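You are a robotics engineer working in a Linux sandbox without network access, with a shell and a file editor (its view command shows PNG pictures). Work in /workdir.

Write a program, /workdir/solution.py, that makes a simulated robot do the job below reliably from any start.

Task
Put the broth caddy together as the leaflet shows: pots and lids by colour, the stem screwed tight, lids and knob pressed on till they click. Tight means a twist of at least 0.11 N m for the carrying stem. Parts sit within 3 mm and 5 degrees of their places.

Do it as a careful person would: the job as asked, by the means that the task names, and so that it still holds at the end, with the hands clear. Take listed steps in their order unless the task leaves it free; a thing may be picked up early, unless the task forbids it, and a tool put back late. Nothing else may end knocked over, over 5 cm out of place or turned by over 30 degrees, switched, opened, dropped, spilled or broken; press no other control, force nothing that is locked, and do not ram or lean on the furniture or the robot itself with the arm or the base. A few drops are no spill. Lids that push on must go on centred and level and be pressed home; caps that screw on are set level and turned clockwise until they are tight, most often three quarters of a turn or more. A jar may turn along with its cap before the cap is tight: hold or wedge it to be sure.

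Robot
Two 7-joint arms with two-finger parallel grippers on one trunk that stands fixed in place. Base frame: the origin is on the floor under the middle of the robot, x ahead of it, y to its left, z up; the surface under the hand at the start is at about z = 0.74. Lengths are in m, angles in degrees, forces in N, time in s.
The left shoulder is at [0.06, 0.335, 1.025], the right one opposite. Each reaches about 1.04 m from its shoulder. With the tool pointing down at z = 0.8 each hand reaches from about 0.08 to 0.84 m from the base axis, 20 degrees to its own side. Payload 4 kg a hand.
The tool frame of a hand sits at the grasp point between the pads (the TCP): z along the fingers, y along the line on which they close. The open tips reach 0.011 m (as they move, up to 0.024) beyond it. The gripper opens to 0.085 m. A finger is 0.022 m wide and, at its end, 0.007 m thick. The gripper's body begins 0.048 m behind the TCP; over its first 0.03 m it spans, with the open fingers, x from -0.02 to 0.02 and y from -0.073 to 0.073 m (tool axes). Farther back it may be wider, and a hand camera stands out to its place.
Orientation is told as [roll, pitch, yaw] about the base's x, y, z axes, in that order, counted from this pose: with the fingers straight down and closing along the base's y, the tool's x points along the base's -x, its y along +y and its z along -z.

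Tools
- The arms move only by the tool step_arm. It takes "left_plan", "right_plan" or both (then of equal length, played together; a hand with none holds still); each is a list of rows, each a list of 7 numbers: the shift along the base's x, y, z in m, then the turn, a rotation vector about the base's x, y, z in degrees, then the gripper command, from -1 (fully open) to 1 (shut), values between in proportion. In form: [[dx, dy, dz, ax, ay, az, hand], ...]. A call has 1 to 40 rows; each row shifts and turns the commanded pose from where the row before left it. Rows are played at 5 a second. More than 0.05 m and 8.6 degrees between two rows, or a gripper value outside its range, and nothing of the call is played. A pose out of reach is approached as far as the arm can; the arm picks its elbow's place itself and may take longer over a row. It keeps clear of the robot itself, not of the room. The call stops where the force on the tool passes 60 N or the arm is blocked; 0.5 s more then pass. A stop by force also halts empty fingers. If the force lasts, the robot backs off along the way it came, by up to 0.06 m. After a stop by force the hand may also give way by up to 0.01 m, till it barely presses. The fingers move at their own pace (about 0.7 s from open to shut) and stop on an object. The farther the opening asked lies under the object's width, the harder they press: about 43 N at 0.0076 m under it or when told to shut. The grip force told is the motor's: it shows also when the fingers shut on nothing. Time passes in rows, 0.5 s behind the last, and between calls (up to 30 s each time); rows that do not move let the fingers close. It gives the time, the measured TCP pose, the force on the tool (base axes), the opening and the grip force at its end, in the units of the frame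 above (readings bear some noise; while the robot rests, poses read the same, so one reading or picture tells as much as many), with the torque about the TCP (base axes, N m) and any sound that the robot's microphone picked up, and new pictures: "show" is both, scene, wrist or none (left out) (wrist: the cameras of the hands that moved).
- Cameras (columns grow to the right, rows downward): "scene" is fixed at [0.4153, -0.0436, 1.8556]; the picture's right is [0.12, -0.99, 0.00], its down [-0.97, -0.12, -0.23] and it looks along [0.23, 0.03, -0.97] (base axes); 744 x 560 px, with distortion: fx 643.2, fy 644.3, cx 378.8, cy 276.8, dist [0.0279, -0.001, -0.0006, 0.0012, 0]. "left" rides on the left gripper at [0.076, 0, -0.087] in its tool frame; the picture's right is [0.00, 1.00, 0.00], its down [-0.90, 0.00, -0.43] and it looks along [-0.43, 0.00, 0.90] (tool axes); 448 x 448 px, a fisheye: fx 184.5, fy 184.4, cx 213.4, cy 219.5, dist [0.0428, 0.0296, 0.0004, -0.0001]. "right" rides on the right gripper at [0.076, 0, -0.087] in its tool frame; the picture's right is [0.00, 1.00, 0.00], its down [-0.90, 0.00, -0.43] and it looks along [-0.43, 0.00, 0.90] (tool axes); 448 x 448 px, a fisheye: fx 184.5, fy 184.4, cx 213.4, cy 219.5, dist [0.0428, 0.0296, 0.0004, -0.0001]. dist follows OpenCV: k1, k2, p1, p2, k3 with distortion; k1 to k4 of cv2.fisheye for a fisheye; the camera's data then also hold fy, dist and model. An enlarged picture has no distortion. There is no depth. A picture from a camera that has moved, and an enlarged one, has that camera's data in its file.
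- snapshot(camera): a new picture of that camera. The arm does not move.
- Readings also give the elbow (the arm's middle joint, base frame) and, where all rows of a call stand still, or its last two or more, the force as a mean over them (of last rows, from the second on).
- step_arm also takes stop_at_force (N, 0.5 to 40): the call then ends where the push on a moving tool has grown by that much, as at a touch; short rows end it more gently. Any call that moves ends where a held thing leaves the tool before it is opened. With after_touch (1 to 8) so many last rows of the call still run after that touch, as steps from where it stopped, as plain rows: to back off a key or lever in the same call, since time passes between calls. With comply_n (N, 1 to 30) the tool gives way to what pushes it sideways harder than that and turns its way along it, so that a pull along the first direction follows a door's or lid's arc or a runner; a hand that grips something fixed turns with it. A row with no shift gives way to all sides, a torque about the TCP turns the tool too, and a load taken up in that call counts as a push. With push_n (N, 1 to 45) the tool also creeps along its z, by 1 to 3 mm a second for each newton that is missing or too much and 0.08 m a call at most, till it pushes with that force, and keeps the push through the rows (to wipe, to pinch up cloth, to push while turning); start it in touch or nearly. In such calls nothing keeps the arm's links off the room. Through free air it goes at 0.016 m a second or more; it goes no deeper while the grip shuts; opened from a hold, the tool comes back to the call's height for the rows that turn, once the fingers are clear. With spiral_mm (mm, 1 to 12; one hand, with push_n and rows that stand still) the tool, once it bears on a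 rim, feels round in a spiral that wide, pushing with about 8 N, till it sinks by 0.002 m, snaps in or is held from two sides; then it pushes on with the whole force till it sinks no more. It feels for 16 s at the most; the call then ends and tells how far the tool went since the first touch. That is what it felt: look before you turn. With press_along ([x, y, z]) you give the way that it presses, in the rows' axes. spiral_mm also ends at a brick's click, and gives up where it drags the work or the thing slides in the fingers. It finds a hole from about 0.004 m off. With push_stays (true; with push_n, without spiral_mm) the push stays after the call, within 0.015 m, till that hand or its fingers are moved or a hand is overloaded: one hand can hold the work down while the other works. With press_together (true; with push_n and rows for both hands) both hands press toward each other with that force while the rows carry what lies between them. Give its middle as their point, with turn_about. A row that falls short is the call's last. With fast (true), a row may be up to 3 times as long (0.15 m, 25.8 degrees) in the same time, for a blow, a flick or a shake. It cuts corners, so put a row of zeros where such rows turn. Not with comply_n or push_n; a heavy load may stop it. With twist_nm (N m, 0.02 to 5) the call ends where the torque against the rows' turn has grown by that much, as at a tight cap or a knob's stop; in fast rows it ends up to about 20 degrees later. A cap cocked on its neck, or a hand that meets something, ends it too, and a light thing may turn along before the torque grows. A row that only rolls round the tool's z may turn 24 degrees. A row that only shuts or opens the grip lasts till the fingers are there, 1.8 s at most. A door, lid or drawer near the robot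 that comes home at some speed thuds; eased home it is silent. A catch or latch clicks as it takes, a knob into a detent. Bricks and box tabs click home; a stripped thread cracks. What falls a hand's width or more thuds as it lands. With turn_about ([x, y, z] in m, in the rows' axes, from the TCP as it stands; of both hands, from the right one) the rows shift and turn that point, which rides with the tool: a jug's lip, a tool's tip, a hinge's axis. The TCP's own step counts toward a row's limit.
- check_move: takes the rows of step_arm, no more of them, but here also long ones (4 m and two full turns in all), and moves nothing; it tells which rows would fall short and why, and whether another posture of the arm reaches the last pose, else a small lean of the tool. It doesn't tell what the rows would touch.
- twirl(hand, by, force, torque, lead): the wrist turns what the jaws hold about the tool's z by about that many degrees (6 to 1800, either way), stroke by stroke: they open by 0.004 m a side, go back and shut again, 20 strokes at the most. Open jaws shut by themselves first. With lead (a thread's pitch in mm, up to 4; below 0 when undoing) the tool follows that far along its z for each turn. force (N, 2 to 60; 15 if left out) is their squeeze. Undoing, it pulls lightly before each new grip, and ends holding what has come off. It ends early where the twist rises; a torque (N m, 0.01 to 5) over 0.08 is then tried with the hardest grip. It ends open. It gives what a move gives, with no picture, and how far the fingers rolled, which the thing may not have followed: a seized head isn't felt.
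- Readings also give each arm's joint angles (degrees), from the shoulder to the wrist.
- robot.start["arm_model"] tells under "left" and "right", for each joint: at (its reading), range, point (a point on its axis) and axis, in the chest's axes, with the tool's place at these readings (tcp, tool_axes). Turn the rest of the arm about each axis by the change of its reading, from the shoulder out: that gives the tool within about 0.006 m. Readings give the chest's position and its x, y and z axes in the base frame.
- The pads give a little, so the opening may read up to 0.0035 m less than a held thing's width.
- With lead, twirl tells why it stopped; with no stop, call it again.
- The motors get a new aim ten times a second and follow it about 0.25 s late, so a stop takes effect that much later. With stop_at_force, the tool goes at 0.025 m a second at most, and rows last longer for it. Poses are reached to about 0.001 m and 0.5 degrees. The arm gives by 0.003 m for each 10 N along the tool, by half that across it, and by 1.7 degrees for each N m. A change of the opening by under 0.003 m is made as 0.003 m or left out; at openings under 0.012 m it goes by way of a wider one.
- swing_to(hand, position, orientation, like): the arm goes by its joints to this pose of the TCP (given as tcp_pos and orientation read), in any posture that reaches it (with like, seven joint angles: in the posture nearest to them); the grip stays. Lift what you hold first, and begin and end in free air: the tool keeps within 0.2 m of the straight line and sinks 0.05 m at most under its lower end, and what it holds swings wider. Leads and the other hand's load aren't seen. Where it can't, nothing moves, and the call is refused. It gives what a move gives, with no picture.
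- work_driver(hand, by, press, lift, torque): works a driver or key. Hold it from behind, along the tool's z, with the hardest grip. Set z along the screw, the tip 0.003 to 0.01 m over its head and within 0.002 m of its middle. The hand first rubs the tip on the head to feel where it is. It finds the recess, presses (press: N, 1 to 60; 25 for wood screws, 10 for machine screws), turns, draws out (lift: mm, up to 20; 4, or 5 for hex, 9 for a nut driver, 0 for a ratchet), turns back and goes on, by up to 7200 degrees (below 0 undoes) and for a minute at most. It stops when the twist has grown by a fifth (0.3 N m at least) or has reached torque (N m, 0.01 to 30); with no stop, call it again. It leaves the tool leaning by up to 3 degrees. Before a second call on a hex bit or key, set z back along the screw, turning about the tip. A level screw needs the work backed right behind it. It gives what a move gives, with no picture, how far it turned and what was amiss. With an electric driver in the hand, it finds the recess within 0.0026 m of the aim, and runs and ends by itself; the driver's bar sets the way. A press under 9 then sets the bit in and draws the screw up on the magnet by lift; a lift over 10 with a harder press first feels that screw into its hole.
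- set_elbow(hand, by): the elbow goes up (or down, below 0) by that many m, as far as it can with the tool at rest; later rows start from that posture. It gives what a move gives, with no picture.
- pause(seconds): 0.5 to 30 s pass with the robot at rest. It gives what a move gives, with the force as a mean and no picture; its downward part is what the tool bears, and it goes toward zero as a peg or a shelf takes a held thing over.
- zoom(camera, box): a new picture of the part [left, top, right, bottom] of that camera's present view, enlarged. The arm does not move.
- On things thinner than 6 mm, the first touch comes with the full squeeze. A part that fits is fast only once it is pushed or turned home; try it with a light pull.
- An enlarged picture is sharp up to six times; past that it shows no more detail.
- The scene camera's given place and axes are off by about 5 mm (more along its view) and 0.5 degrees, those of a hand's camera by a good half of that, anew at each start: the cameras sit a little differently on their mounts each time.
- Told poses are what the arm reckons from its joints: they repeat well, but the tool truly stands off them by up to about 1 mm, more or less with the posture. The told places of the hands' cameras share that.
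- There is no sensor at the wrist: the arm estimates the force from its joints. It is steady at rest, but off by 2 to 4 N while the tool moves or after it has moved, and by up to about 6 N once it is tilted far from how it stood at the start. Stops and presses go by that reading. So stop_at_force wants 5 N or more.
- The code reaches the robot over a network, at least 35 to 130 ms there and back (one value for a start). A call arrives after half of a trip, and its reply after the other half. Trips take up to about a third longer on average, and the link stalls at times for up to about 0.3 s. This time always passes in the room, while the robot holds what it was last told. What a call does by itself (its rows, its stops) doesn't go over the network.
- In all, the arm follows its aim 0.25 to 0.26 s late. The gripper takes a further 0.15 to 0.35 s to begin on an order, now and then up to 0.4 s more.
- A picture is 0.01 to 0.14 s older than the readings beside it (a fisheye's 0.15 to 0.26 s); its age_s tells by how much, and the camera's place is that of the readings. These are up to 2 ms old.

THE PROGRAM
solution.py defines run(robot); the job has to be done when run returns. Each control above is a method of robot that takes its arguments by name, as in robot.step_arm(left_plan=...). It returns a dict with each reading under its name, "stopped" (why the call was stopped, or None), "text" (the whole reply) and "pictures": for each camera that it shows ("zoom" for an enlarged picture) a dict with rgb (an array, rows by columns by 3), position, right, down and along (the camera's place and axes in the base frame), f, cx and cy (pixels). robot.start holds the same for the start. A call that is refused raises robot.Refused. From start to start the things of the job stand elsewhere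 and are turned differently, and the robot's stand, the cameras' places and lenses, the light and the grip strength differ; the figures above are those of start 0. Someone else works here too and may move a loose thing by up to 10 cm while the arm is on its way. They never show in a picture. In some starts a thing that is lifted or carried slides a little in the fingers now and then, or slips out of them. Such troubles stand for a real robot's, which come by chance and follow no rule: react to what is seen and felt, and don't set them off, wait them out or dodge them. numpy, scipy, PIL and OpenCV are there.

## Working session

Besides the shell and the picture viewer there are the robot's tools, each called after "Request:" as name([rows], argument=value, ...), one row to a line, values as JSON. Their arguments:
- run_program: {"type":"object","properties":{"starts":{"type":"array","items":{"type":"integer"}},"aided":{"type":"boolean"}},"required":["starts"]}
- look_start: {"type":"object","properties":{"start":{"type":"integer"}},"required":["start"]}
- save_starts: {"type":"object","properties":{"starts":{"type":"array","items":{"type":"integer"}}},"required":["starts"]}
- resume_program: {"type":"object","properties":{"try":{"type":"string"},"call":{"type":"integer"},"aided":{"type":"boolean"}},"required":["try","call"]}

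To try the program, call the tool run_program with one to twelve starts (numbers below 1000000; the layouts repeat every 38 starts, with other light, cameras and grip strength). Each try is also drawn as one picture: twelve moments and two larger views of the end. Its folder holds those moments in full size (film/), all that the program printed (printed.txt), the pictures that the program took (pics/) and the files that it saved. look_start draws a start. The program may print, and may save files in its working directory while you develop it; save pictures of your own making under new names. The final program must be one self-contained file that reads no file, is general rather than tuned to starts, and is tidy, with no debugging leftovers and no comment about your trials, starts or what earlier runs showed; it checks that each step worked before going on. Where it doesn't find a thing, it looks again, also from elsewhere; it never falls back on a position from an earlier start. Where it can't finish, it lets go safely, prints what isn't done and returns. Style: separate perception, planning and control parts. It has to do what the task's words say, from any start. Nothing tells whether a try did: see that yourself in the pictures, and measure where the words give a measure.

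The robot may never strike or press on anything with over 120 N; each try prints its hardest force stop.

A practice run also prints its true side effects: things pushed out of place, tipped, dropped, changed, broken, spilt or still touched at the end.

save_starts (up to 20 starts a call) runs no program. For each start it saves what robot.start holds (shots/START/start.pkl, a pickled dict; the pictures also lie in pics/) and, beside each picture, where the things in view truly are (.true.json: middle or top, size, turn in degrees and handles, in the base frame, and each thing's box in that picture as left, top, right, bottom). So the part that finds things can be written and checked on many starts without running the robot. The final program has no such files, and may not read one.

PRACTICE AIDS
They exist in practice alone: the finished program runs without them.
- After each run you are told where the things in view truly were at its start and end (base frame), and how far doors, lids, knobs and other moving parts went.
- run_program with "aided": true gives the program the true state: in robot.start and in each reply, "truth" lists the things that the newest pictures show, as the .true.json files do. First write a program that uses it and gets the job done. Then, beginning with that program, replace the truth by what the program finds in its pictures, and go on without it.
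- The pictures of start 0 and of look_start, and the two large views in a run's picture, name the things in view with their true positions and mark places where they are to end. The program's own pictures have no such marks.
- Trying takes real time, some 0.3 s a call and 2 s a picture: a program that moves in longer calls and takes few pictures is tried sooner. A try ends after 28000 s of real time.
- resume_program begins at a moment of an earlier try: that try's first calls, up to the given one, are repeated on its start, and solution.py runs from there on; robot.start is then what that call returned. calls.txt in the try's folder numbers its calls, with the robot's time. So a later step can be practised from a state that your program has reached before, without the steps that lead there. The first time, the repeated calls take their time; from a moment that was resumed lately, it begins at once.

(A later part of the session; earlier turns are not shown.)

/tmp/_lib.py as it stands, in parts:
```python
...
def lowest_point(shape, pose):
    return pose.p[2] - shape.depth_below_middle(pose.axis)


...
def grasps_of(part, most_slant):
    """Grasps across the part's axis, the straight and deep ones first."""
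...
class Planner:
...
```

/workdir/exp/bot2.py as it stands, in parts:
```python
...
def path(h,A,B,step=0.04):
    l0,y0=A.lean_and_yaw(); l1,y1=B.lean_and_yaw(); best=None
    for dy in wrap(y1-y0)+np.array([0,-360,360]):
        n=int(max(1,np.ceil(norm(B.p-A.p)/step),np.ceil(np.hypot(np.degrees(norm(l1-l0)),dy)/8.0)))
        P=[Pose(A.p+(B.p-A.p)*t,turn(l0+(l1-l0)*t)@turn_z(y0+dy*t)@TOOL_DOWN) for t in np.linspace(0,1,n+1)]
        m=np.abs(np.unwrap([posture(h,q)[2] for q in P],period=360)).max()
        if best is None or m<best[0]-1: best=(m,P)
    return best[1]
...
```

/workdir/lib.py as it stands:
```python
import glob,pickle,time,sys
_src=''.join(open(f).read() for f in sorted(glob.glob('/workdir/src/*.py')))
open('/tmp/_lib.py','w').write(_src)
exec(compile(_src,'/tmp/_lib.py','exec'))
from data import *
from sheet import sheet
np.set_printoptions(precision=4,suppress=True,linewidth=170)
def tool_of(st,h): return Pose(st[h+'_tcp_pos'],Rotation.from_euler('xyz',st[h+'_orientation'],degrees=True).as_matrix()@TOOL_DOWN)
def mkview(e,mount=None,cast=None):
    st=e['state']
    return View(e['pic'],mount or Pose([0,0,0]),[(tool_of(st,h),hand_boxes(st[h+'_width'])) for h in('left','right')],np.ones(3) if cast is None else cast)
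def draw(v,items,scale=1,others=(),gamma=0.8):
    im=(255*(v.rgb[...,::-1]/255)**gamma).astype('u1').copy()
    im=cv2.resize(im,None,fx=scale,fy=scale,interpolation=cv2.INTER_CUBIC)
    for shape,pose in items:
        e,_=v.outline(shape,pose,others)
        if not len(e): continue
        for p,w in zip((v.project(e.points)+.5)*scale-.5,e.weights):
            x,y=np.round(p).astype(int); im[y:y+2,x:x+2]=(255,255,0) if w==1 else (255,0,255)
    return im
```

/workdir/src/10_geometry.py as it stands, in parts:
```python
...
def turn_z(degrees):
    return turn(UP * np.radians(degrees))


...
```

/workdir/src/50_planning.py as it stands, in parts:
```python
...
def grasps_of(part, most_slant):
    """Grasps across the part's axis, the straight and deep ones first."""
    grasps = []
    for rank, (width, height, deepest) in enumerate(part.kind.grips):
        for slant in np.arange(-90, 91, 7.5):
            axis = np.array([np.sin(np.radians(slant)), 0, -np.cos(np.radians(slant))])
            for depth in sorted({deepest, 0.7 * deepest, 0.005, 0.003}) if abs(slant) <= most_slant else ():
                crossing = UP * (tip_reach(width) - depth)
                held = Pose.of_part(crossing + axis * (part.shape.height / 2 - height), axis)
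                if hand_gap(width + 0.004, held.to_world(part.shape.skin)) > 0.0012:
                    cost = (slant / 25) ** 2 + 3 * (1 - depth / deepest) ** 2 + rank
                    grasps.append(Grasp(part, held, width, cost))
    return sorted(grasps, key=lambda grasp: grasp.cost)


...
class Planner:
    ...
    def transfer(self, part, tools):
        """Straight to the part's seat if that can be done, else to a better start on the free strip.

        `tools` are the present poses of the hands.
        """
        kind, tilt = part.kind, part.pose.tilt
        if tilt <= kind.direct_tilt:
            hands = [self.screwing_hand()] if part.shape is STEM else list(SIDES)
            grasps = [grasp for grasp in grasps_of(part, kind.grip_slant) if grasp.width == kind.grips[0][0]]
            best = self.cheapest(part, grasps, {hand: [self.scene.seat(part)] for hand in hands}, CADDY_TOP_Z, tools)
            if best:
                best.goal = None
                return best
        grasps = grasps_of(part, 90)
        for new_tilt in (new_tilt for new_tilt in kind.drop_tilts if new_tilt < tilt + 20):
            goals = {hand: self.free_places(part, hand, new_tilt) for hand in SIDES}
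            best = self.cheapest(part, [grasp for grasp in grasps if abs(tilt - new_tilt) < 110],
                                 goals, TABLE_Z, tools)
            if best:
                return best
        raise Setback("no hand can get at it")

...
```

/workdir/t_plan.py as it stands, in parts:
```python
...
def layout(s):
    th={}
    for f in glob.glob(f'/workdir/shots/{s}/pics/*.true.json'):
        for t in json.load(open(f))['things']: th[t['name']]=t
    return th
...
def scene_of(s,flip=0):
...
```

```bash
cd /workdir && cat src/30_vision.py src/35_finders.py
```

```text
# ======================================================================================
# Perception: cameras, edges and model fits
# ======================================================================================

PICTURE_SIZE = 448
FAINT_EDGE = 0.02
FIELD_COSINE = np.cos(np.radians(63))
FIT_PASSES = (0.005, 0.003, 0.002, 0.001, 0.0006, 0.0006)


class Lens:
    """Maps between directions in a camera's frame and pixels."""

    def __init__(self, picture):
        self.f = np.array([picture["f"], picture.get("fy", picture["f"])], float)
        self.centre = np.array([picture["cx"], picture["cy"]], float)
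        self.fisheye = picture.get("model") == "fisheye"
        self.k = np.array(picture["dist"], float) if "dist" in picture else np.zeros(4)

    def bend(self, t):
        k, s = self.k, t * t
        if self.fisheye:
            return t * (1 + s * (k[0] + s * (k[1] + s * (k[2] + s * k[3]))))
        return t * (1 + s * (k[0] + s * k[1]))

    def pixels(self, q):
        across = np.maximum(np.hypot(q[..., 0], q[..., 1]), 1e-9)
        if self.fisheye:
            t = np.arctan2(across, q[..., 2])
        else:
            t = across / np.maximum(q[..., 2], 1e-3)
        return q[..., :2] * (self.bend(t) / across)[..., None] * self.f + self.centre

    def directions(self, pixels):
        flat = (pixels - self.centre) / self.f
        grid = np.linspace(0, 1.6 if self.fisheye else 4.0, 800)
        t = np.interp(np.linalg.norm(flat, axis=-1), self.bend(grid), grid)
        if not self.fisheye:
            t = np.arctan(t)
        return np.concatenate([unit(flat) * np.sin(t)[..., None], np.cos(t)[..., None]], axis=-1)


def told_camera(picture):
    return Pose(picture["position"], Rotation.from_matrix(
        np.array([picture["right"], picture["down"], picture["along"]]).T).as_matrix())


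def sample(image, pixels):
    flat = np.asarray(pixels, np.float32).reshape(len(pixels), -1, 2)
    values = cv2.remap(image, flat[..., 0], flat[..., 1], cv2.INTER_LINEAR,
                       borderMode=cv2.BORDER_REPLICATE)
    return values.reshape(pixels.shape[:-1] + image.shape[2:])


class View:
    """A picture, with the camera that took it and the hands that may stand in its way."""

    def __init__(self, picture, mount, hands, cast):
        self.rgb = np.asarray(picture["rgb"], np.float32)
        self.lens = Lens(picture)
        self.told = told_camera(picture)
        self.camera = self.told @ mount
        self.hands = hands
        self.cast = cast
        self.size = np.array(self.rgb.shape[1::-1])
        self.smooth = cv2.GaussianBlur(self.rgb, (0, 0), 0.9)
        self.tone = np.log(self.smooth / cast + 15).astype(np.float32)
        grain = np.linalg.norm(self.tone[::3, 2:] - self.tone[::3, :-2], axis=2)
        self.faint = max(FAINT_EDGE, float(np.median(grain)))
        self.colours = colour_maps(self)

    def project(self, points):
        return self.lens.pixels(self.camera.to_local(points))

    def rays(self, pixels):
        return self.lens.directions(pixels) @ self.camera.R.T

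    def on_level(self, pixels, z):
        """Where the rays through these pixels meet the level plane at height z."""
        rays = self.rays(pixels)
        return self.camera.p + rays * (z - self.camera.p[2]) / np.minimum(rays[..., 2:], -1e-3)

    def pixel_size(self, point):
        """Metres per pixel round this point."""
        sight = unit(point - self.camera.p)
        steps = turn(shortest_turn(UP, sight)).T[:2] * 0.001
        return 0.001 / np.sqrt(abs(np.linalg.det(self.project(point + steps) - self.project(point))))

    def in_frame(self, points, margin=3):
        local = self.camera.to_local(points)
        pixels = self.lens.pixels(local)
        inside = np.all((pixels > margin) & (pixels < self.size - 1 - margin), axis=-1)
        return inside & (unit(local)[..., 2] > FIELD_COSINE)

    def behind_hands(self, points):
        hidden = np.zeros(len(points), bool)
        for tool, boxes in self.hands:
            eye = tool.to_local(self.camera.p)
            rays = tool.to_local(points) - eye
            rays = np.where(np.abs(rays) < 1e-9, 1e-9, rays)
            for low, high in boxes:
                a, b = (low - eye) / rays, (high - eye) / rays
                enter, leave = np.minimum(a, b).max(axis=1), np.maximum(a, b).min(axis=1)
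                hidden |= (enter < leave) & (enter < 1) & (enter > 0)
        return hidden

    def sees(self, points, others=()):
        """Which points are in the frame and hidden neither by a hand nor by another part."""
        seen = self.in_frame(points) & ~self.behind_hands(points)
        for solid, pose in others:
            seen &= ~solid.hides(pose.to_local(self.camera.p), pose.to_local(points))
        return seen

    def outline(self, shape, pose, others=(), pixels_apart=5):
        """The edges of a shape at this pose that can be seen, and the share they are of all."""
        spacing = np.clip(pixels_apart * self.pixel_size(pose.p), 0.0008, 0.004)
        local = shape.outline(pose.to_local(self.camera.p), spacing)
        edges = Outline(pose.to_world(local.points), local.tangents @ pose.R.T, local.weights)
        along_sight = np.sum(edges.tangents * unit(edges.points - self.camera.p), axis=1)
        drawn = np.cumsum(np.sqrt(np.maximum(1 - along_sight ** 2, 0)))
        edges = edges[np.diff(np.round(drawn), prepend=0) > 0]
        seen = self.sees(edges.points, others)
        return edges[seen], float(edges.weights[seen].sum() / max(edges.weights.sum(), 1e-9))

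    def across(self, edges):
        """Pixels of the edge points and the unit directions across the edges there."""
        pixels = self.project(edges.points)
        along = unit(self.project(edges.points + 0.0002 * edges.tangents) - pixels)
        return pixels, np.c_[along[:, 1], -along[:, 0]]

    def seek_edges(self, pixels, normals, reach):
        """Looks across each expected edge; gives the offset of the best edge and its clarity."""
        steps = np.arange(-np.ceil(reach) - 2, np.ceil(reach) + 3)
        lines = pixels[:, None] + steps[:, None] * normals[:, None]
        along = np.c_[-normals[:, 1], normals[:, 0]][:, None]
        shifts = (-1.5, 0.0, 1.5)
        tone = sum(sample(self.tone, lines + s * along) for s in shifts) / 3
        light = sum(sample(self.smooth, lines + s * along) for s in shifts) / 3
        rise = np.linalg.norm(tone[:, 2:] - tone[:, :-2], axis=2)
        slope = np.linalg.norm(light[:, 2:] - light[:, :-2], axis=2)
        left, mid, right = slope[:, :-2], slope[:, 1:-1], slope[:, 2:]
        strength = rise[:, 1:-1] * ((mid >= left) & (mid > right))
        nearness = np.exp(-0.5 * (steps[2:-2] / reach) ** 2)
        best = np.argmax(strength / (strength + 0.25) * nearness, axis=1)
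        left, mid, right, strength = (a[np.arange(len(best)), best] for a in (left, mid, right, strength))
        fine = np.clip(0.5 * (left - right) / np.minimum(left - 2 * mid + right, -1e-6), -0.5, 0.5)
        return steps[2:-2][best] + fine, ramp(strength, self.faint, 3 * self.faint)


def nudged(pose, step):
    """The pose shifted by step[:3] and turned about its own middle by step[3:]."""
    return Pose(pose.p + step[:3], turn(step[3:]) @ pose.R)


class Fit:
    """A fitted pose and how well the picture bears it out.

    support:  the share of the visible edges that show in the picture
    visible:  the share of the shape's edges that the camera can see
    evidence: the length of edge that shows, less the length that is missing
    """

    def __init__(self, shape, pose, view, others=()):
        self.pose, self.support, self.evidence = pose, 0.0, 0.0
        edges, self.visible = view.outline(shape, pose, others)
        if len(edges) >= 6:
            offsets, clarity = view.seek_edges(*view.across(edges), 2.0)
            slack = max(0.7, 0.0004 / view.pixel_size(pose.p))
            shows = clarity * np.exp(-0.5 * (offsets / slack) ** 2)
            self.support = float(np.average(shows, weights=edges.weights))
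            self.evidence = float(np.sum(np.sqrt(edges.weights) * shows - edges.weights * (1 - shows)))


def fit_pose(view, shape, pose, prior=None, others=(), reaches=FIT_PASSES):
    """Moves a shape until its edges lie on the edges in the picture.

    `prior` maps a pose to residuals, in units of their uncertainty, that hold it to what is
    known otherwise. `reaches` are the search distances of the passes.
    """
    damping = np.diag([1 / 0.01] * 3 + [1 / 0.3] * 3) ** 2
    probes = np.eye(6) * 1e-4
    for reach in reaches:
        edges, _ = view.outline(shape, pose, others)
        if len(edges) < 6:
            break
        pixels, normals = view.across(edges)
        span = float(np.clip(reach / view.pixel_size(pose.p), 1.5, 30))
        offsets, clarity = view.seek_edges(pixels, normals, span)
        moved = [edges.points + d[:3] + np.cross(d[3:], edges.points - pose.p) for d in probes]
        scale = max(0.3 * span, 0.5)
        rows = np.sum((view.project(np.array(moved)) - pixels) * normals, axis=2).T / 1e-4 / scale
        misses, weights = offsets / scale, 0.1 * edges.weights * clarity
        base, pull, step = damping, np.zeros(6), np.zeros(6)
        if prior is not None:
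            now = prior(pose)
            slopes = np.array([prior(nudged(pose, d)) - now for d in probes]).T / 1e-4
            base, pull = base + slopes.T @ slopes, -slopes.T @ now
        for softness in (3.0, 1.5, 1.0, 1.0):
            w = weights / (1 + ((misses - rows @ step) / softness) ** 2) ** 2
            step = np.linalg.solve(base + rows.T @ (rows * w[:, None]), pull + rows.T @ (w * misses))
        pose = nudged(pose, step)
    return Fit(shape, pose, view, others)


def solve_mount(sightings):
    """How a hand camera really sits, from pairs (told camera, caddy in the camera's frame)."""
    first = sightings[0][0] @ sightings[0][1]

    def unpack(x):
        return Pose(x[:3], turn(x[3:6])), Pose([x[6], x[7], CADDY_TOP_Z], turn(UP * x[8]))

    def misses(x):
        mount, caddy = unpack(x)
        out = [x[:3] / 0.003, x[3:6] / np.radians(0.3)]
        for told, seen in sightings:
            found = told @ mount @ seen
            out += [(found.p - caddy.p) / 0.0003, turn_of(found.R @ caddy.R.T) / np.radians(0.1)]
        return np.concatenate(out)

    guess = np.r_[np.zeros(6), first.p[:2], np.radians(azimuth(first.R[:, 0]))]
    solution = least_squares(misses, guess, x_scale=0.001)
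    return *unpack(solution.x), float(np.abs(solution.fun[6:]).max())


# ======================================================================================
# Perception: colours, and the search for the caddy and the parts
# ======================================================================================

WORK_AREA = ((0.60, 0.0), (0.33, 0.66))  # middle and half size
TOP_CELL = 0.002
SURE_SUPPORT = 0.65


def chroma(rgb, cast):
    """Redness, yellowness and brightness, freed of the camera's colour cast."""
    r, g, b = np.moveaxis((rgb + 2) / cast, -1, 0)
    total = r + g + b
    return (r - g) / total, (r + g - 2 * b) / total, total / 3


def colour_cast(picture):
    """The tint of light and camera, from the least yellow of the bright pixels: the table."""
    rgb = cv2.GaussianBlur(np.asarray(picture["rgb"], np.float32), (0, 0), 1.5).reshape(-1, 3)
    rgb = rgb[(rgb[:, 1] > 0.6 * np.percentile(rgb[:, 1], 85)) & (rgb.max(axis=1) < 250)]
    tints = rgb / rgb.mean(axis=1, keepdims=True)
    return np.median(tints[tints[:, 2] > np.percentile(tints[:, 2], 60)], axis=0)


def colour_maps(view):
    """For each colour, how well every pixel of the view fits it (0 to 1)."""
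    red, yellow, bright = chroma(cv2.GaussianBlur(view.rgb, (0, 0), 1.2), view.cast)
    lit = ramp(bright / np.percentile(bright, 80), 0.05, 0.15)
    maps = {"red": lit * ramp(red - 0.3 * yellow, 0.06, 0.15),
            "yellow": lit * ramp(yellow - 0.8 * red, 0.42, 0.55) * ramp(red, -0.1, -0.02),
            "green": lit * ramp(red, -0.08, -0.16) * ramp(yellow, -0.15, 0.05),
            "blue": lit * ramp(yellow, -0.2, -0.4)}
    plain = 1 - np.max(list(maps.values()), axis=0)
    maps["black"] = plain * ramp(yellow, 0.45, 0.25) * ramp(bright / np.percentile(bright, 80), 0.8, 0.4)
    maps["white"] = plain * ramp(yellow, 0.3, 0.2)
    return {name: image.astype(np.float32) for name, image in maps.items()}


def doubled(directions):
    """Directions with their angle doubled, so that opposite ones agree."""
    x, y = directions[..., 0], directions[..., 1]
    return np.stack([x * x - y * y, 2 * x * y], axis=-1)


def edge_field(tone, blur):
    """Per pixel, the doubled direction of the edge there, as long as the edge is clear."""
    soft = cv2.GaussianBlur(tone, (0, 0), blur)
    slopes = np.stack([cv2.Sobel(soft, cv2.CV_32F, *order, scale=blur / 8)
                       for order in ((1, 0), (0, 1))], axis=-1)
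    field = doubled(slopes).sum(axis=2)
    field /= np.linalg.norm(field, axis=-1, keepdims=True) + 0.035 ** 2
    return cv2.GaussianBlur(field, (0, 0), blur)


class TopView:
    """A level grid over the work area, onto which a view can be laid as if seen from above."""

    def __init__(self, view, z):
        xs, ys = (np.arange(middle - half, middle + half, TOP_CELL) for middle, half in zip(*WORK_AREA))
        self.points = np.stack(np.broadcast_arrays(xs[None], ys[:, None], z), axis=-1)
        self.pixels = view.project(self.points)
        coarse = self.points[::3, ::3]
        seen = view.sees(coarse.reshape(-1, 3)).reshape(coarse.shape[:2]).astype(np.uint8)
        seen = cv2.erode(seen, np.ones((3, 3), np.uint8))
        self.seen = cv2.resize(seen, (len(xs), len(ys))).astype(np.float32)
        self.edges = edge_field(sample(view.tone, self.pixels), 0.9) * self.seen[..., None]

    def lay(self, image):
        return sample(image, self.pixels) * self.seen

    def peaks(self, score, apart, count):
        score, found = score.copy(), []
        while len(found) < count and score.max() > 0:
            found.append(self.points.reshape(-1, 3)[np.argmax(score)])
            score[np.linalg.norm(self.points - found[-1], axis=2) < apart] = 0
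        return found

    def ring_response(self, radius):
        """At each cell, how much of a circle of this radius round it shows as an edge."""
        reach = int(radius / TOP_CELL) + 2
        offsets = np.stack(np.meshgrid(*[np.arange(-reach, reach + 1.0)] * 2), axis=-1)
        band = np.exp(-0.5 * (np.linalg.norm(offsets, axis=2) - radius / TOP_CELL) ** 2)
        kernel = doubled(unit(offsets)) * (band / band.sum())[..., None]
        return sum(cv2.filter2D(self.edges[..., i], -1, kernel[..., i],
                                borderType=cv2.BORDER_CONSTANT) for i in (0, 1))

    def roundness(self, size):
        """High where edges of all directions meet within about this size."""
        blur = size / TOP_CELL
        amount = cv2.GaussianBlur(np.linalg.norm(self.edges, axis=2), (0, 0), blur)
        return amount - np.linalg.norm(cv2.GaussianBlur(self.edges, (0, 0), blur), axis=2)


def standing_on_table(pose):
    return np.r_[(pose.p[2] - CADDY_TOP_Z) / 0.002, pose.axis[:2] / np.radians(0.5)]


def search_caddy(view):
    """The likeliest pose of the caddy, from its five rings; which ring is first stays open."""
    top = TopView(view, CADDY_TOP_Z)
    rings = np.maximum(top.ring_response(RING_OUTER), 0)
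    rings = np.sqrt(rings * np.maximum(top.ring_response(RING_INNER), 0.3 * rings))
    best = (-1.0, None)
    for yaw in range(0, 72, 2):
        shifts = RINGS @ turn_z(yaw).T / TOP_CELL
        score = sum(cv2.warpAffine(rings, np.array([[1, 0, -x], [0, 1, -y]]), rings.shape[::-1])
                    for x, y, _ in shifts)
        if score.max() > best[0]:
            best = (score.max(), Pose(top.points.reshape(-1, 3)[np.argmax(score)], turn_z(yaw)))
    return best[1]


def ring_colours(view, caddy, others=()):
    """For each ring (rows) and each of COLOURS (columns), how well they match in this view."""
    band = ring_directions(1.0, 0.15)[0] * (RING_INNER + RING_OUTER) / 2
    table = np.zeros((5, len(COLOURS)))
    for k, middle in enumerate(RINGS):
        points = caddy.to_world(middle + band)
        points = points[view.sees(points, others)]
        if len(points) > 5:
            table[k] = [sample(view.colours[c], view.project(points)).mean() for c in COLOURS]
    return table


def lowest_point(shape, pose):
    return pose.p[2] - shape.depth_below_middle(pose.axis)


def colour_share(view, shape, pose, colour):
    """How much of the shape's picture has this colour."""
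    edges, _ = view.outline(shape, pose)
    if len(edges) < 6:
        return 0.0
    inner = np.concatenate([pose.p + (edges.points - pose.p) * k for k in (0.5, 0.8)])
    return float(sample(view.colours[colour], view.project(inner)).mean())


def tinted_spots(view, colour):
    """Places where something round of this colour shows."""
    top = TopView(view, BOARD_Z + 0.015)
    tint = cv2.GaussianBlur(top.lay(view.colours[colour]), (0, 0), 0.012 / TOP_CELL)
    return top.peaks((tint - 0.12) * np.sqrt(np.maximum(top.roundness(0.015), 0)), 0.035, 16)


def plausibility(view, part, pose):
    """Favours the right colour, and the attitudes in which a part usually rests."""
    flat = min(abs(pose.tilt - tilt) for tilt in part.kind.flat_tilts) < 1.5
    usual = (1.0 if flat else 0.9) * (1.0 if pose.tilt < 30 or part.shape is STEM else 0.85)
    return usual * (0.25 + min(colour_share(view, part.shape, pose, part.colour), 0.75))


def guess_poses(view, part, spot, level, others=()):
    """Slides the part's outline round a spot in each attitude; gives (score, pose), best first."""
    field = edge_field(view.tone, max(0.7, 0.001 / view.pixel_size(spot)))
    steps = np.arange(-0.024, 0.025, 0.002)
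    shifts = np.stack(np.meshgrid(steps, steps, [0.0]), axis=-1).reshape(-1, 3)
    guesses = []
    for axis in (leaning(tilt, 360 * k / count) for tilt, count in part.kind.attitudes for k in range(count)):
        height = level + part.shape.depth_below_middle(axis)
        pose = Pose.of_part(view.on_level(view.project(spot), height), axis)
        edges, share = view.outline(part.shape, pose, others, 0.003 / view.pixel_size(spot))
        if share < 0.4:
            continue
        wanted = doubled(view.across(edges)[1]) * (edges.weights / edges.weights.sum())[:, None]
        scores = np.sum(sample(field, view.project(edges.points + shifts[:, None])) * wanted, axis=(1, 2))
        pose = pose.shifted(shifts[np.argmax(scores)])
        guesses.append((scores.max() * plausibility(view, part, pose), pose))
    return sorted(guesses, key=lambda guess: -guess[0])


def variants(pose):
    """Poses that a fit may have missed narrowly: slid along the axis, end for end, or tipped."""
    poses = [Pose.of_part(pose.p + slide * pose.axis, way * pose.axis)
             for way in (1, -1) for slide in (-0.008, -0.004, 0.004, 0.008)]
    return poses + [Pose(pose.p, pose.R @ turn(0.3 * heading(a))) for a in range(0, 360, 90)]


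def search_part(view, part, spot, levels, others=()):
    """The fit of a part that rests near the spot on one of the levels, or None."""
    def fitted(start, level=np.mean(levels), tilt=None):
        def resting(pose):
            height = (lowest_point(part.shape, pose) - level) / 0.002
            if tilt is None:
                return np.array([height])
            return np.r_[2 * height, (pose.axis[2] if tilt == 90 else pose.axis[:2]) / 0.002]
        return fit_pose(view, part.shape, start, resting, others)

    def merit(fit):
        return fit.evidence * plausibility(view, part, fit.pose) * (fit.visible > 0.5)

    guesses = [pose for _, pose in guess_poses(view, part, spot, np.mean(levels), others)]
    if not guesses:
        return None
    best = max((fitted(pose) for pose in guesses[:32 if part.shape is KNOB else 6]), key=merit)
    best = max([best] + [fitted(pose) for pose in variants(best.pose)], key=merit)
    flat = [fitted(pose, level, tilt) for tilt in part.kind.flat_tilts for level in levels
            for pose in [best.pose] + guesses[:2] if abs(pose.tilt - tilt) < 25]
    best = max([best] + flat, key=merit)
    right_colour = colour_share(view, part.shape, best.pose, part.colour) > 0.35
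    return best if best.support > SURE_SUPPORT and right_colour and merit(best) > 0 else None


def near(expected, shift, degrees):
    """A prior that holds a pose to the expected one, within about this shift and turn."""
    def prior(pose):
        return np.r_[(pose.p - expected.p) / shift, turn_of(pose.R @ expected.R.T) / np.radians(degrees)]
    return prior


def search_held(view, part, tool, expected):
    """The fit of a part between the fingers, where it may have slid or swung."""
    def gripped(start):
        def prior(pose):
            held = tool.inverse() @ pose
            return np.r_[(held.p - start.p) / [0.002, 0.0007, 0.002], (held.axis - start.axis) / 0.025]
        return fit_pose(view, part.shape, tool @ start, prior)

    best = gripped(expected)
    if best.support < 0.8:
        for swing, x, z in itertools.product((-0.5, -0.25, 0, 0.25, 0.5), (-0.006, 0, 0.006), (0, 0.007, 0.014)):
            swung = Pose([x, 0, z + 0.012], turn([0, swing, 0])) @ expected.shifted([0, 0, -0.012])
            fit = gripped(swung)
            best = fit if fit.support > best.support + 0.03 and fit.evidence > best.evidence else best
    return best
```

```bash
cd /workdir && cat > /tmp/d1.py <<'E'
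import sys; sys.path.insert(0,'/workdir')
from t_plan import *
sc=scene_of(0); pl=Planner(sc); p=sc.stem
print(p.pose.p,p.pose.axis,p.floor,sc.back_wall, lowest_point(p.shape,p.pose))
gs=grasps_of(p,90)
for g in gs: print(round(g.slant,1), g.held.p, g.held.axis, round(g.cost,2))
E
python /tmp/d1.py | head -120
```

```text
[0.79 0.14 0.76] [ 0.8387 -0.5446  0.    ] 0.748 0.8299895715451451 0.7476
0.0 [0.     0.     0.0176] [ 0.  0. -1.] 0.0
7.5 [0.002  0.     0.0175] [-0.1305  0.     -0.9914] 0.09
7.5 [-0.002   0.      0.0175] [ 0.1305  0.     -0.9914] 0.09
0.0 [0.     0.     0.0242] [ 0.  0. -1.] 0.27
15.0 [0.004  0.     0.0171] [-0.2588  0.     -0.9659] 0.36
15.0 [-0.004   0.      0.0171] [ 0.2588  0.     -0.9659] 0.36
7.5 [0.002  0.     0.0241] [-0.1305  0.     -0.9914] 0.36
7.5 [-0.002   0.      0.0241] [ 0.1305  0.     -0.9914] 0.36
15.0 [0.004  0.     0.0237] [-0.2588  0.     -0.9659] 0.63
15.0 [-0.004   0.      0.0237] [ 0.2588  0.     -0.9659] 0.63
22.5 [0.0059 0.     0.0164] [-0.3827  0.     -0.9239] 0.81
22.5 [-0.0059  0.      0.0164] [ 0.3827  0.     -0.9239] 0.81
0.0 [0.     0.     0.0136] [ 0.  0. -1.] 1.0
22.5 [0.0059 0.     0.023 ] [-0.3827  0.     -0.9239] 1.08
22.5 [-0.0059  0.      0.023 ] [ 0.3827  0.     -0.9239] 1.08
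7.5 [0.0001 0.     0.0136] [-0.1305  0.     -0.9914] 1.09
7.5 [-0.0001  0.      0.0136] [ 0.1305  0.     -0.9914] 1.09
0.0 [0.     0.     0.0169] [ 0.  0. -1.] 1.27
15.0 [0.0001 0.     0.0136] [-0.2588  0.     -0.9659] 1.36
15.0 [-0.0001  0.      0.0136] [ 0.2588  0.     -0.9659] 1.36
7.5 [0.0001 0.     0.0169] [-0.1305  0.     -0.9914] 1.36
7.5 [-0.0001  0.      0.0169] [ 0.1305  0.     -0.9914] 1.36
30.0 [0.0077 0.     0.0155] [-0.5    0.    -0.866] 1.44
30.0 [-0.0077  0.      0.0155] [ 0.5    0.    -0.866] 1.44
15.0 [0.0001 0.     0.0169] [-0.2588  0.     -0.9659] 1.63
15.0 [-0.0001  0.      0.0169] [ 0.2588  0.     -0.9659] 1.63
30.0 [0.0077 0.     0.0221] [-0.5    0.    -0.866] 1.71
30.0 [-0.0077  0.      0.0221] [ 0.5    0.    -0.866] 1.71
0.0 [0.     0.     0.0346] [ 0.  0. -1.] 1.79
22.5 [0.0002 0.     0.0136] [-0.3827  0.     -0.9239] 1.81
22.5 [-0.0002  0.      0.0136] [ 0.3827  0.     -0.9239] 1.81
7.5 [0.002  0.     0.0345] [-0.1305  0.     -0.9914] 1.88
7.5 [-0.002   0.      0.0345] [ 0.1305  0.     -0.9914] 1.88
0.0 [0.     0.     0.0196] [ 0.  0. -1.] 1.89
7.5 [0.0001 0.     0.0196] [-0.1305  0.     -0.9914] 1.98
7.5 [-0.0001  0.      0.0196] [ 0.1305  0.     -0.9914] 1.98
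22.5 [0.0002 0.     0.0169] [-0.3827  0.     -0.9239] 2.08
22.5 [-0.0002  0.      0.0169] [ 0.3827  0.     -0.9239] 2.08
15.0 [0.004  0.     0.0341] [-0.2588  0.     -0.9659] 2.15
15.0 [-0.004   0.      0.0341] [ 0.2588  0.     -0.9659] 2.15
0.0 [0.     0.     0.0366] [ 0.  0. -1.] 2.24
37.5 [0.0094 0.     0.0144] [-0.6088  0.     -0.7934] 2.25
37.5 [-0.0094  0.      0.0144] [ 0.6088  0.     -0.7934] 2.25
15.0 [0.0001 0.     0.0196] [-0.2588  0.     -0.9659] 2.25
15.0 [-0.0001  0.      0.0196] [ 0.2588  0.     -0.9659] 2.25
7.5 [0.002  0.     0.0365] [-0.1305  0.     -0.9914] 2.33
7.5 [-0.002   0.      0.0365] [ 0.1305  0.     -0.9914] 2.33
30.0 [0.0003 0.     0.0135] [-0.5    0.    -0.866] 2.44
30.0 [-0.0003  0.      0.0135] [ 0.5    0.    -0.866] 2.44
37.5 [0.0094 0.     0.021 ] [-0.6088  0.     -0.7934] 2.52
37.5 [-0.0094  0.      0.021 ] [ 0.6088  0.     -0.7934] 2.52
0.0 [0.     0.     0.0216] [ 0.  0. -1.] 2.59
15.0 [0.004  0.     0.0361] [-0.2588  0.     -0.9659] 2.6
15.0 [-0.004   0.      0.0361] [ 0.2588  0.     -0.9659] 2.6
22.5 [0.0059 0.     0.0334] [-0.3827  0.     -0.9239] 2.6
22.5 [-0.0059  0.      0.0334] [ 0.3827  0.     -0.9239] 2.6
7.5 [0.0001 0.     0.0216] [-0.1305  0.     -0.9914] 2.68
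7.5 [-0.0001  0.      0.0216] [ 0.1305  0.     -0.9914] 2.68
22.5 [0.0002 0.     0.0196] [-0.3827  0.     -0.9239] 2.7
22.5 [-0.0002  0.      0.0196] [ 0.3827  0.     -0.9239] 2.7
30.0 [0.0003 0.     0.0168] [-0.5    0.    -0.866] 2.71
30.0 [-0.0003  0.      0.0168] [ 0.5    0.    -0.866] 2.71
15.0 [0.0001 0.     0.0216] [-0.2588  0.     -0.9659] 2.95
15.0 [-0.0001  0.      0.0216] [ 0.2588  0.     -0.9659] 2.95
22.5 [0.0059 0.     0.0354] [-0.3827  0.     -0.9239] 3.05
22.5 [-0.0059  0.      0.0354] [ 0.3827  0.     -0.9239] 3.05
30.0 [0.0077 0.     0.0325] [-0.5    0.    -0.866] 3.23
30.0 [-0.0077  0.      0.0325] [ 0.5    0.    -0.866] 3.23
45.0 [0.011  0.     0.0131] [-0.7071  0.     -0.7071] 3.24
45.0 [-0.011   0.      0.0131] [ 0.7071  0.     -0.7071] 3.24
37.5 [0.0003 0.     0.0135] [-0.6088  0.     -0.7934] 3.25
37.5 [-0.0003  0.      0.0135] [ 0.6088  0.     -0.7934] 3.25
30.0 [0.0003 0.     0.0195] [-0.5    0.    -0.866] 3.33
30.0 [-0.0003  0.      0.0195] [ 0.5    0.    -0.866] 3.33
22.5 [0.0002 0.     0.0216] [-0.3827  0.     -0.9239] 3.4
22.5 [-0.0002  0.      0.0216] [ 0.3827  0.     -0.9239] 3.4
45.0 [0.011  0.     0.0197] [-0.7071  0.     -0.7071] 3.51
45.0 [-0.011   0.      0.0197] [ 0.7071  0.     -0.7071] 3.51
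37.5 [0.0003 0.     0.0168] [-0.6088  0.     -0.7934] 3.52
37.5 [-0.0003  0.      0.0168] [ 0.6088  0.     -0.7934] 3.52
30.0 [0.0077 0.     0.0345] [-0.5    0.    -0.866] 3.68
30.0 [-0.0077  0.      0.0345] [ 0.5    0.    -0.866] 3.68
30.0 [0.0003 0.     0.0215] [-0.5    0.    -0.866] 4.03
30.0 [-0.0003  0.      0.0215] [ 0.5    0.    -0.866] 4.03
37.5 [0.0094 0.     0.0314] [-0.6088  0.     -0.7934] 4.04
37.5 [-0.0094  0.      0.0314] [ 0.6088  0.     -0.7934] 4.04
37.5 [0.0003 0.     0.0195] [-0.6088  0.     -0.7934] 4.14
37.5 [-0.0003  0.      0.0195] [ 0.6088  0.     -0.7934] 4.14
45.0 [0.0004 0.     0.0135] [-0.7071  0.     -0.7071] 4.24
45.0 [-0.0004  0.      0.0135] [ 0.7071  0.     -0.7071] 4.24
52.5 [0.0123 0.     0.0115] [-0.7934  0.     -0.6088] 4.41
52.5 [-0.0123  0.      0.0115] [ 0.7934  0.     -0.6088] 4.41
37.5 [0.0094 0.     0.0334] [-0.6088  0.     -0.7934] 4.49
37.5 [-0.0094  0.      0.0334] [ 0.6088  0.     -0.7934] 4.49
45.0 [0.0004 0.     0.0168] [-0.7071  0.     -0.7071] 4.51
45.0 [-0.0004  0.      0.0168] [ 0.7071  0.     -0.7071] 4.51
52.5 [0.0123 0.     0.0181] [-0.7934  0.     -0.6088] 4.68
52.5 [-0.0123  0.      0.0181] [ 0.7934  0.     -0.6088] 4.68
37.5 [0.0003 0.     0.0215] [-0.6088  0.     -0.7934] 4.84
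37.5 [-0.0003  0.      0.0215] [ 0.6088  0.     -0.7934] 4.84
45.0 [0.011  0.     0.0301] [-0.7071  0.     -0.7071] 5.03
45.0 [-0.011   0.      0.0301] [ 0.7071  0.     -0.7071] 5.03
45.0 [0.0004 0.     0.0195] [-0.7071  0.     -0.7071] 5.13
45.0 [-0.0004  0.      0.0195] [ 0.7071  0.     -0.7071] 5.13
52.5 [0.0004 0.     0.0134] [-0.7934  0.     -0.6088] 5.41
52.5 [-0.0004  0.      0.0134] [ 0.7934  0.     -0.6088] 5.41
45.0 [0.011  0.     0.0321] [-0.7071  0.     -0.7071] 5.48
45.0 [-0.011   0.      0.0321] [ 0.7071  0.     -0.7071] 5.48
52.5 [0.0004 0.     0.0167] [-0.7934  0.     -0.6088] 5.68
52.5 [-0.0004  0.      0.0167] [ 0.7934  0.     -0.6088] 5.68
60.0 [0.0134 0.     0.0098] [-0.866  0.    -0.5  ] 5.76
60.0 [-0.0134  0.      0.0098] [ 0.866  0.    -0.5  ] 5.76
45.0 [0.0004 0.     0.0215] [-0.7071  0.     -0.7071] 5.83
45.0 [-0.0004  0.      0.0215] [ 0.7071  0.     -0.7071] 5.83
60.0 [0.0134 0.     0.0164] [-0.866  0.    -0.5  ] 6.03
60.0 [-0.0134  0.      0.0164] [ 0.866  0.    -0.5  ] 6.03
52.5 [0.0123 0.     0.0285] [-0.7934  0.     -0.6088] 6.2
52.5 [-0.0123  0.      0.0285] [ 0.7934  0.     -0.6088] 6.2
52.5 [0.0004 0.     0.0194] [-0.7934  0.     -0.6088] 6.3Exception ignored on flushing sys.stdout:
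BrokenPipeError: [Errno 32] Broken pipe
```

```bash
cd /workdir && python - <<'E'
import re
s=open('src/50_planning.py').read()
s=s.replace("for slant in np.arange(-90, 91, 7.5):","for slant in np.arange(-135, 136, 7.5):")
s=s.replace("grasps = grasps_of(part, 90)\n","grasps = grasps_of(part, 135)\n")
open('src/50_planning.py','w').write(s)
E
head -c 1500 shots/0/pics/*scene.true.json; echo; timeout 500 python t_plan.py 0 0 1 2 3 4 5
```

```text
{"time_s": 0.0, "things": [{"name": "broth caddy", "centre": [0.669, -0.063, 0.759], "size": [0.204, 0.204, 0.038], "yaw": 13.0, "tilt": 0, "foot_top_z": [0.74, 0.778], "box": [354, 224, 471, 340]}, {"name": "red broth pot", "centre": [0.667, 0.123, 0.777], "size": [0.05, 0.05, 0.058], "yaw": 101.0, "tilt": 0, "foot_top_z": [0.748, 0.806], "box": [289, 249, 321, 285]}, {"name": "yellow broth pot", "centre": [0.537, 0.307, 0.777], "size": [0.05, 0.05, 0.058], "yaw": -90.0, "tilt": 0, "foot_top_z": [0.748, 0.806], "box": [177, 311, 207, 336]}, {"name": "green broth pot", "centre": [0.748, 0.365, 0.774], "size": [0.05, 0.05, 0.058], "yaw": -18.0, "tilt": 13, "foot_top_z": [0.738, 0.809], "box": [156, 190, 199, 227]}, {"name": "blue broth pot", "centre": [0.643, 0.358, 0.775], "size": [0.05, 0.05, 0.058], "yaw": 178.0, "tilt": 19, "foot_top_z": [0.739, 0.811], "box": [147, 247, 192, 283]}, {"name": "white broth pot", "centre": [0.546, 0.172, 0.777], "size": [0.05, 0.05, 0.058], "yaw": 2.0, "tilt": 0, "foot_top_z": [0.748, 0.806], "box": [249, 315, 284, 349]}, {"name": "carrying stem", "centre": [0.79, 0.14, 0.76], "size": [0.025, 0.025, 0.089], "yaw": 57.0, "tilt": 90, "foot_top_z": [0.748, 0.773], "box": [286, 182, 324, 226]}, {"name": "carrying knob", "centre": [0.773, -0.484, 0.756], "size": [0.038, 0.038, 0.024], "yaw": 180.0,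 "tilt": 51, "foot_top_z": [0.729, 0.783], "box": [646, 241, 667, 263]}, {"name": "red pot lid", "centre": [0.584, -0.462, 0.76], "size": [0.052, 0.052,
0 bs L97/19>90 FAIL!!! br28@-83|wp L8/1|bp L0/1|gp L0/1|yp L15/2|rp L15/2|wl R0/1|bl R0/1|gl R0/1|yl R8/2|rl R0/1|bk R45/7>0 R8/3 2s
1 bs FAIL!!! br28@103|wp L8/1|bp L0/1|gp L8/0|yp L0/1|rp L0/0|wl R0/1|bl R0/1|gl R0/1|yl R0/1|rl R0/1|bk R8/1 1s
2 bs L75/19>0 R0/1 br44@114|wp L15/2|bp L0/0|gp L8/0|yp L8/2|rp L0/0|wl R0/1|bl R0/1|gl R0/1|yl R0/1|rl R8/2|bk R8/1 1s
3 bs L105/22>90 FAIL!!! br28@-112|wp L0/0|bp L0/0|gp L8/1|yp L8/1|rp L0/0|wl R0/1|bl R8/2|gl R8/1|yl R8/2|rl R0/1|bk R8/1 2s
4 bs R82/17>90 FAIL!!! br28@36|wp L0/0|bp L0/0|gp L8/0|yp L8/1|rp L0/0|wl R0/2|bl R0/1|gl R0/1|yl R0/1|rl R8/2|bk R8/1 2s
5 bs R60/14>0 R0/1 br36@111|wp L8/1|bp L8/1|gp L15/2|yp R23/4|rp L8/1|wl R0/1|bl R0/1|gl R0/1|yl R8/2|rl R0/1|bk R8/1 1s
```

```bash
cd /workdir && cat > /tmp/d1.py <<'E'
import sys; sys.path.insert(0,'/workdir')
from t_plan import *
for s in range(38):
    th=layout(s)
    o=[]
    for n in ('pot board','lid board'):
        t=th.get(n)
        if t: 
            c=np.array(t['centre']); R=turn_z(t['yaw']); cs=np.array([[a*t['size'][0]/2,b*t['size'][1]/2,0] for a in(-1,1) for b in (-1,1)])@R.T+c
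            o.append(f"{n[:3]} x{cs[:,0].min():.3f}-{cs[:,0].max():.3f} y{cs[:,1].min():.2f}..{cs[:,1].max():.2f}")
    t=th.get('carrying stem'); c=th['broth caddy']
    print(s,*o,'caddy',c['centre'][:2],'stem',t and (t['centre'],t['yaw'],t['tilt']), [n for n in th if not any(k in n for k in('pot','lid','carrying','caddy'))])
E
python /tmp/d1.py
```

```text
0 pot x0.520-0.840 y0.08..0.35 lid x0.520-0.840 y-0.47..-0.20 caddy [0.669, -0.063] stem ([0.79, 0.14, 0.76], 57.0, 90) []
1 pot x0.435-0.777 y0.06..0.36 lid x0.462-0.786 y-0.47..-0.20 caddy [0.564, -0.068] stem ([0.722, 0.119, 0.76], -163.0, 90) []
2 pot x0.470-0.790 y0.08..0.35 lid x0.470-0.790 y-0.47..-0.20 caddy [0.591, -0.066] stem ([0.716, 0.157, 0.76], 127.0, 90) []
3 pot x0.520-0.840 y0.13..0.40 lid x0.520-0.840 y-0.42..-0.15 caddy [0.632, -0.013] stem ([0.821, 0.137, 0.76], 137.0, 90) []
4 pot x0.470-0.790 y0.08..0.35 lid x0.470-0.790 y-0.47..-0.20 caddy [0.584, -0.068] stem ([0.742, 0.053, 0.756], -41.0, 96) []
5 pot x0.520-0.840 y0.03..0.30 lid x0.520-0.840 y-0.52..-0.25 caddy [0.64, -0.11] stem ([0.739, 0.05, 0.76], -117.0, 90) []
6 pot x0.458-0.778 y0.04..0.31 lid x0.470-0.790 y-0.52..-0.25 caddy [0.617, -0.095] stem ([0.737, 0.107, 0.76], 163.0, 90) []
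7 pot x0.446-0.780 y0.12..0.40 lid x0.470-0.790 y-0.42..-0.15 caddy [0.59, -0.01] stem ([0.715, 0.174, 0.76], 35.0, 90) []
8 pot x0.470-0.790 y0.08..0.35 lid x0.460-0.784 y-0.47..-0.20 caddy [0.59, -0.06] stem ([0.716, 0.165, 0.76], 173.0, 90) []
9 pot x0.520-0.840 y0.03..0.30 lid x0.520-0.840 y-0.52..-0.25 caddy [0.64, -0.11] stem ([0.801, 0.089, 0.76], 102.0, 90) []
10 pot x0.520-0.840 y0.08..0.35 lid x0.520-0.840 y-0.47..-0.20 caddy [0.717, -0.055] stem ([0.723, 0.098, 0.76], 170.0, 90) []
11 pot x0.520-0.840 y0.13..0.40 lid x0.520-0.840 y-0.42..-0.15 caddy [0.647, 0.001] stem ([0.703, 0.208, 0.76], 164.0, 90) []
12 pot x0.470-0.790 y0.08..0.35 lid x0.470-0.790 y-0.47..-0.20 caddy [0.59, -0.06] stem ([0.706, 0.09, 0.76], 11.0, 90) []
13 pot x0.520-0.840 y0.13..0.40 lid x0.520-0.840 y-0.42..-0.15 caddy [0.611, 0.007] stem ([0.735, 0.071, 0.753], 51.0, 90) []
14 pot x0.470-0.790 y0.08..0.35 lid x0.470-0.790 y-0.47..-0.20 caddy [0.59, -0.073] stem ([0.68, 0.098, 0.76], 172.0, 90) []
15 pot x0.452-0.782 y0.09..0.37 lid x0.470-0.790 y-0.47..-0.20 caddy [0.655, -0.066] stem ([0.728, 0.169, 0.761], 73.0, 90) []
16 pot x0.520-0.840 y0.13..0.40 lid x0.520-0.840 y-0.42..-0.15 caddy [0.712, -0.01] stem ([0.742, 0.182, 0.76], -132.0, 90) []
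17 pot x0.470-0.790 y0.08..0.35 lid x0.470-0.790 y-0.47..-0.20 caddy [0.561, -0.068] stem ([0.746, 0.083, 0.76], 62.0, 90) []
18 pot x0.470-0.790 y0.08..0.35 lid x0.458-0.788 y-0.48..-0.20 caddy [0.586, -0.073] stem ([0.696, 0.1, 0.76], 141.0, 90) []
19 pot x0.470-0.790 y0.03..0.30 lid x0.470-0.790 y-0.52..-0.25 caddy [0.575, -0.098] stem ([0.725, 0.093, 0.76], 100.0, 90) []
20 pot x0.470-0.790 y0.08..0.35 lid x0.470-0.790 y-0.47..-0.20 caddy [0.587, -0.063] stem ([0.741, 0.11, 0.76], -75.0, 90) []
21 pot x0.470-0.790 y0.08..0.35 lid x0.470-0.790 y-0.47..-0.20 caddy [0.587, -0.057] stem ([0.705, 0.14, 0.761], -33.0, 90) []
22 pot x0.520-0.840 y0.08..0.35 lid x0.520-0.840 y-0.47..-0.20 caddy [0.609, -0.052] stem ([0.78, 0.125, 0.76], 84.0, 90) []
23 pot x0.470-0.790 y0.08..0.35 lid x0.470-0.790 y-0.47..-0.20 caddy [0.603, -0.046] stem ([0.681, 0.113, 0.76], 133.0, 90) []
24 pot x0.503-0.837 y0.01..0.30 lid x0.520-0.840 y-0.52..-0.25 caddy [0.634, -0.114] stem ([0.757, 0.045, 0.76], 39.0, 90) []
25 pot x0.470-0.790 y0.03..0.30 lid x0.470-0.790 y-0.52..-0.25 caddy [0.59, -0.11] stem ([0.718, 0.033, 0.76], -143.0, 90) []
26 pot x0.470-0.790 y0.13..0.40 lid x0.470-0.790 y-0.42..-0.15 caddy [0.617, -0.01] stem ([0.715, 0.211, 0.76], 179.0, 90) []
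27 pot x0.456-0.786 y0.07..0.35 lid x0.459-0.783 y-0.46..-0.19 caddy [0.564, -0.063] stem ([0.718, 0.088, 0.76], -172.0, 90) []
28 pot x0.470-0.790 y0.08..0.35 lid x0.470-0.790 y-0.47..-0.20 caddy [0.56, -0.071] stem ([0.699, 0.091, 0.76], -152.0, 90) []
29 pot x0.520-0.840 y0.03..0.30 lid x0.520-0.840 y-0.52..-0.25 caddy [0.641, -0.116] stem ([0.734, 0.071, 0.76], -10.0, 90) []
30 pot x0.520-0.840 y0.18..0.45 lid x0.520-0.840 y-0.37..-0.10 caddy [0.642, 0.033] stem ([0.781, 0.267, 0.76], 112.0, 90) []
31 pot x0.470-0.790 y0.13..0.40 lid x0.470-0.790 y-0.42..-0.15 caddy [0.649, -0.013] stem ([0.726, 0.185, 0.76], 120.0, 90) []
32 pot x0.470-0.790 y0.08..0.35 lid x0.470-0.790 y-0.47..-0.20 caddy [0.568, -0.054] stem ([0.7, 0.152, 0.792], -90.0, 0) []
33 pot x0.514-0.838 y0.03..0.31 lid x0.520-0.840 y-0.52..-0.25 caddy [0.65, -0.102] stem ([0.727, 0.101, 0.76], -72.0, 90) []
34 pot x0.520-0.840 y0.13..0.40 lid x0.513-0.837 y-0.42..-0.15 caddy [0.638, -0.013] stem ([0.809, 0.168, 0.76], -62.0, 90) []
35 pot x0.520-0.840 y0.03..0.30 lid x0.520-0.840 y-0.52..-0.25 caddy [0.643, -0.111] stem ([0.738, 0.112, 0.761], -166.0, 90) []
36 pot x0.470-0.790 y0.08..0.35 lid x0.470-0.790 y-0.47..-0.20 caddy [0.59, -0.06] stem ([0.679, 0.126, 0.76], -117.0, 90) []
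37 pot x0.520-0.840 y0.03..0.30 lid x0.520-0.840 y-0.52..-0.25 caddy [0.677, -0.109] stem ([0.802, 0.076, 0.761], 117.0, 90) []
```

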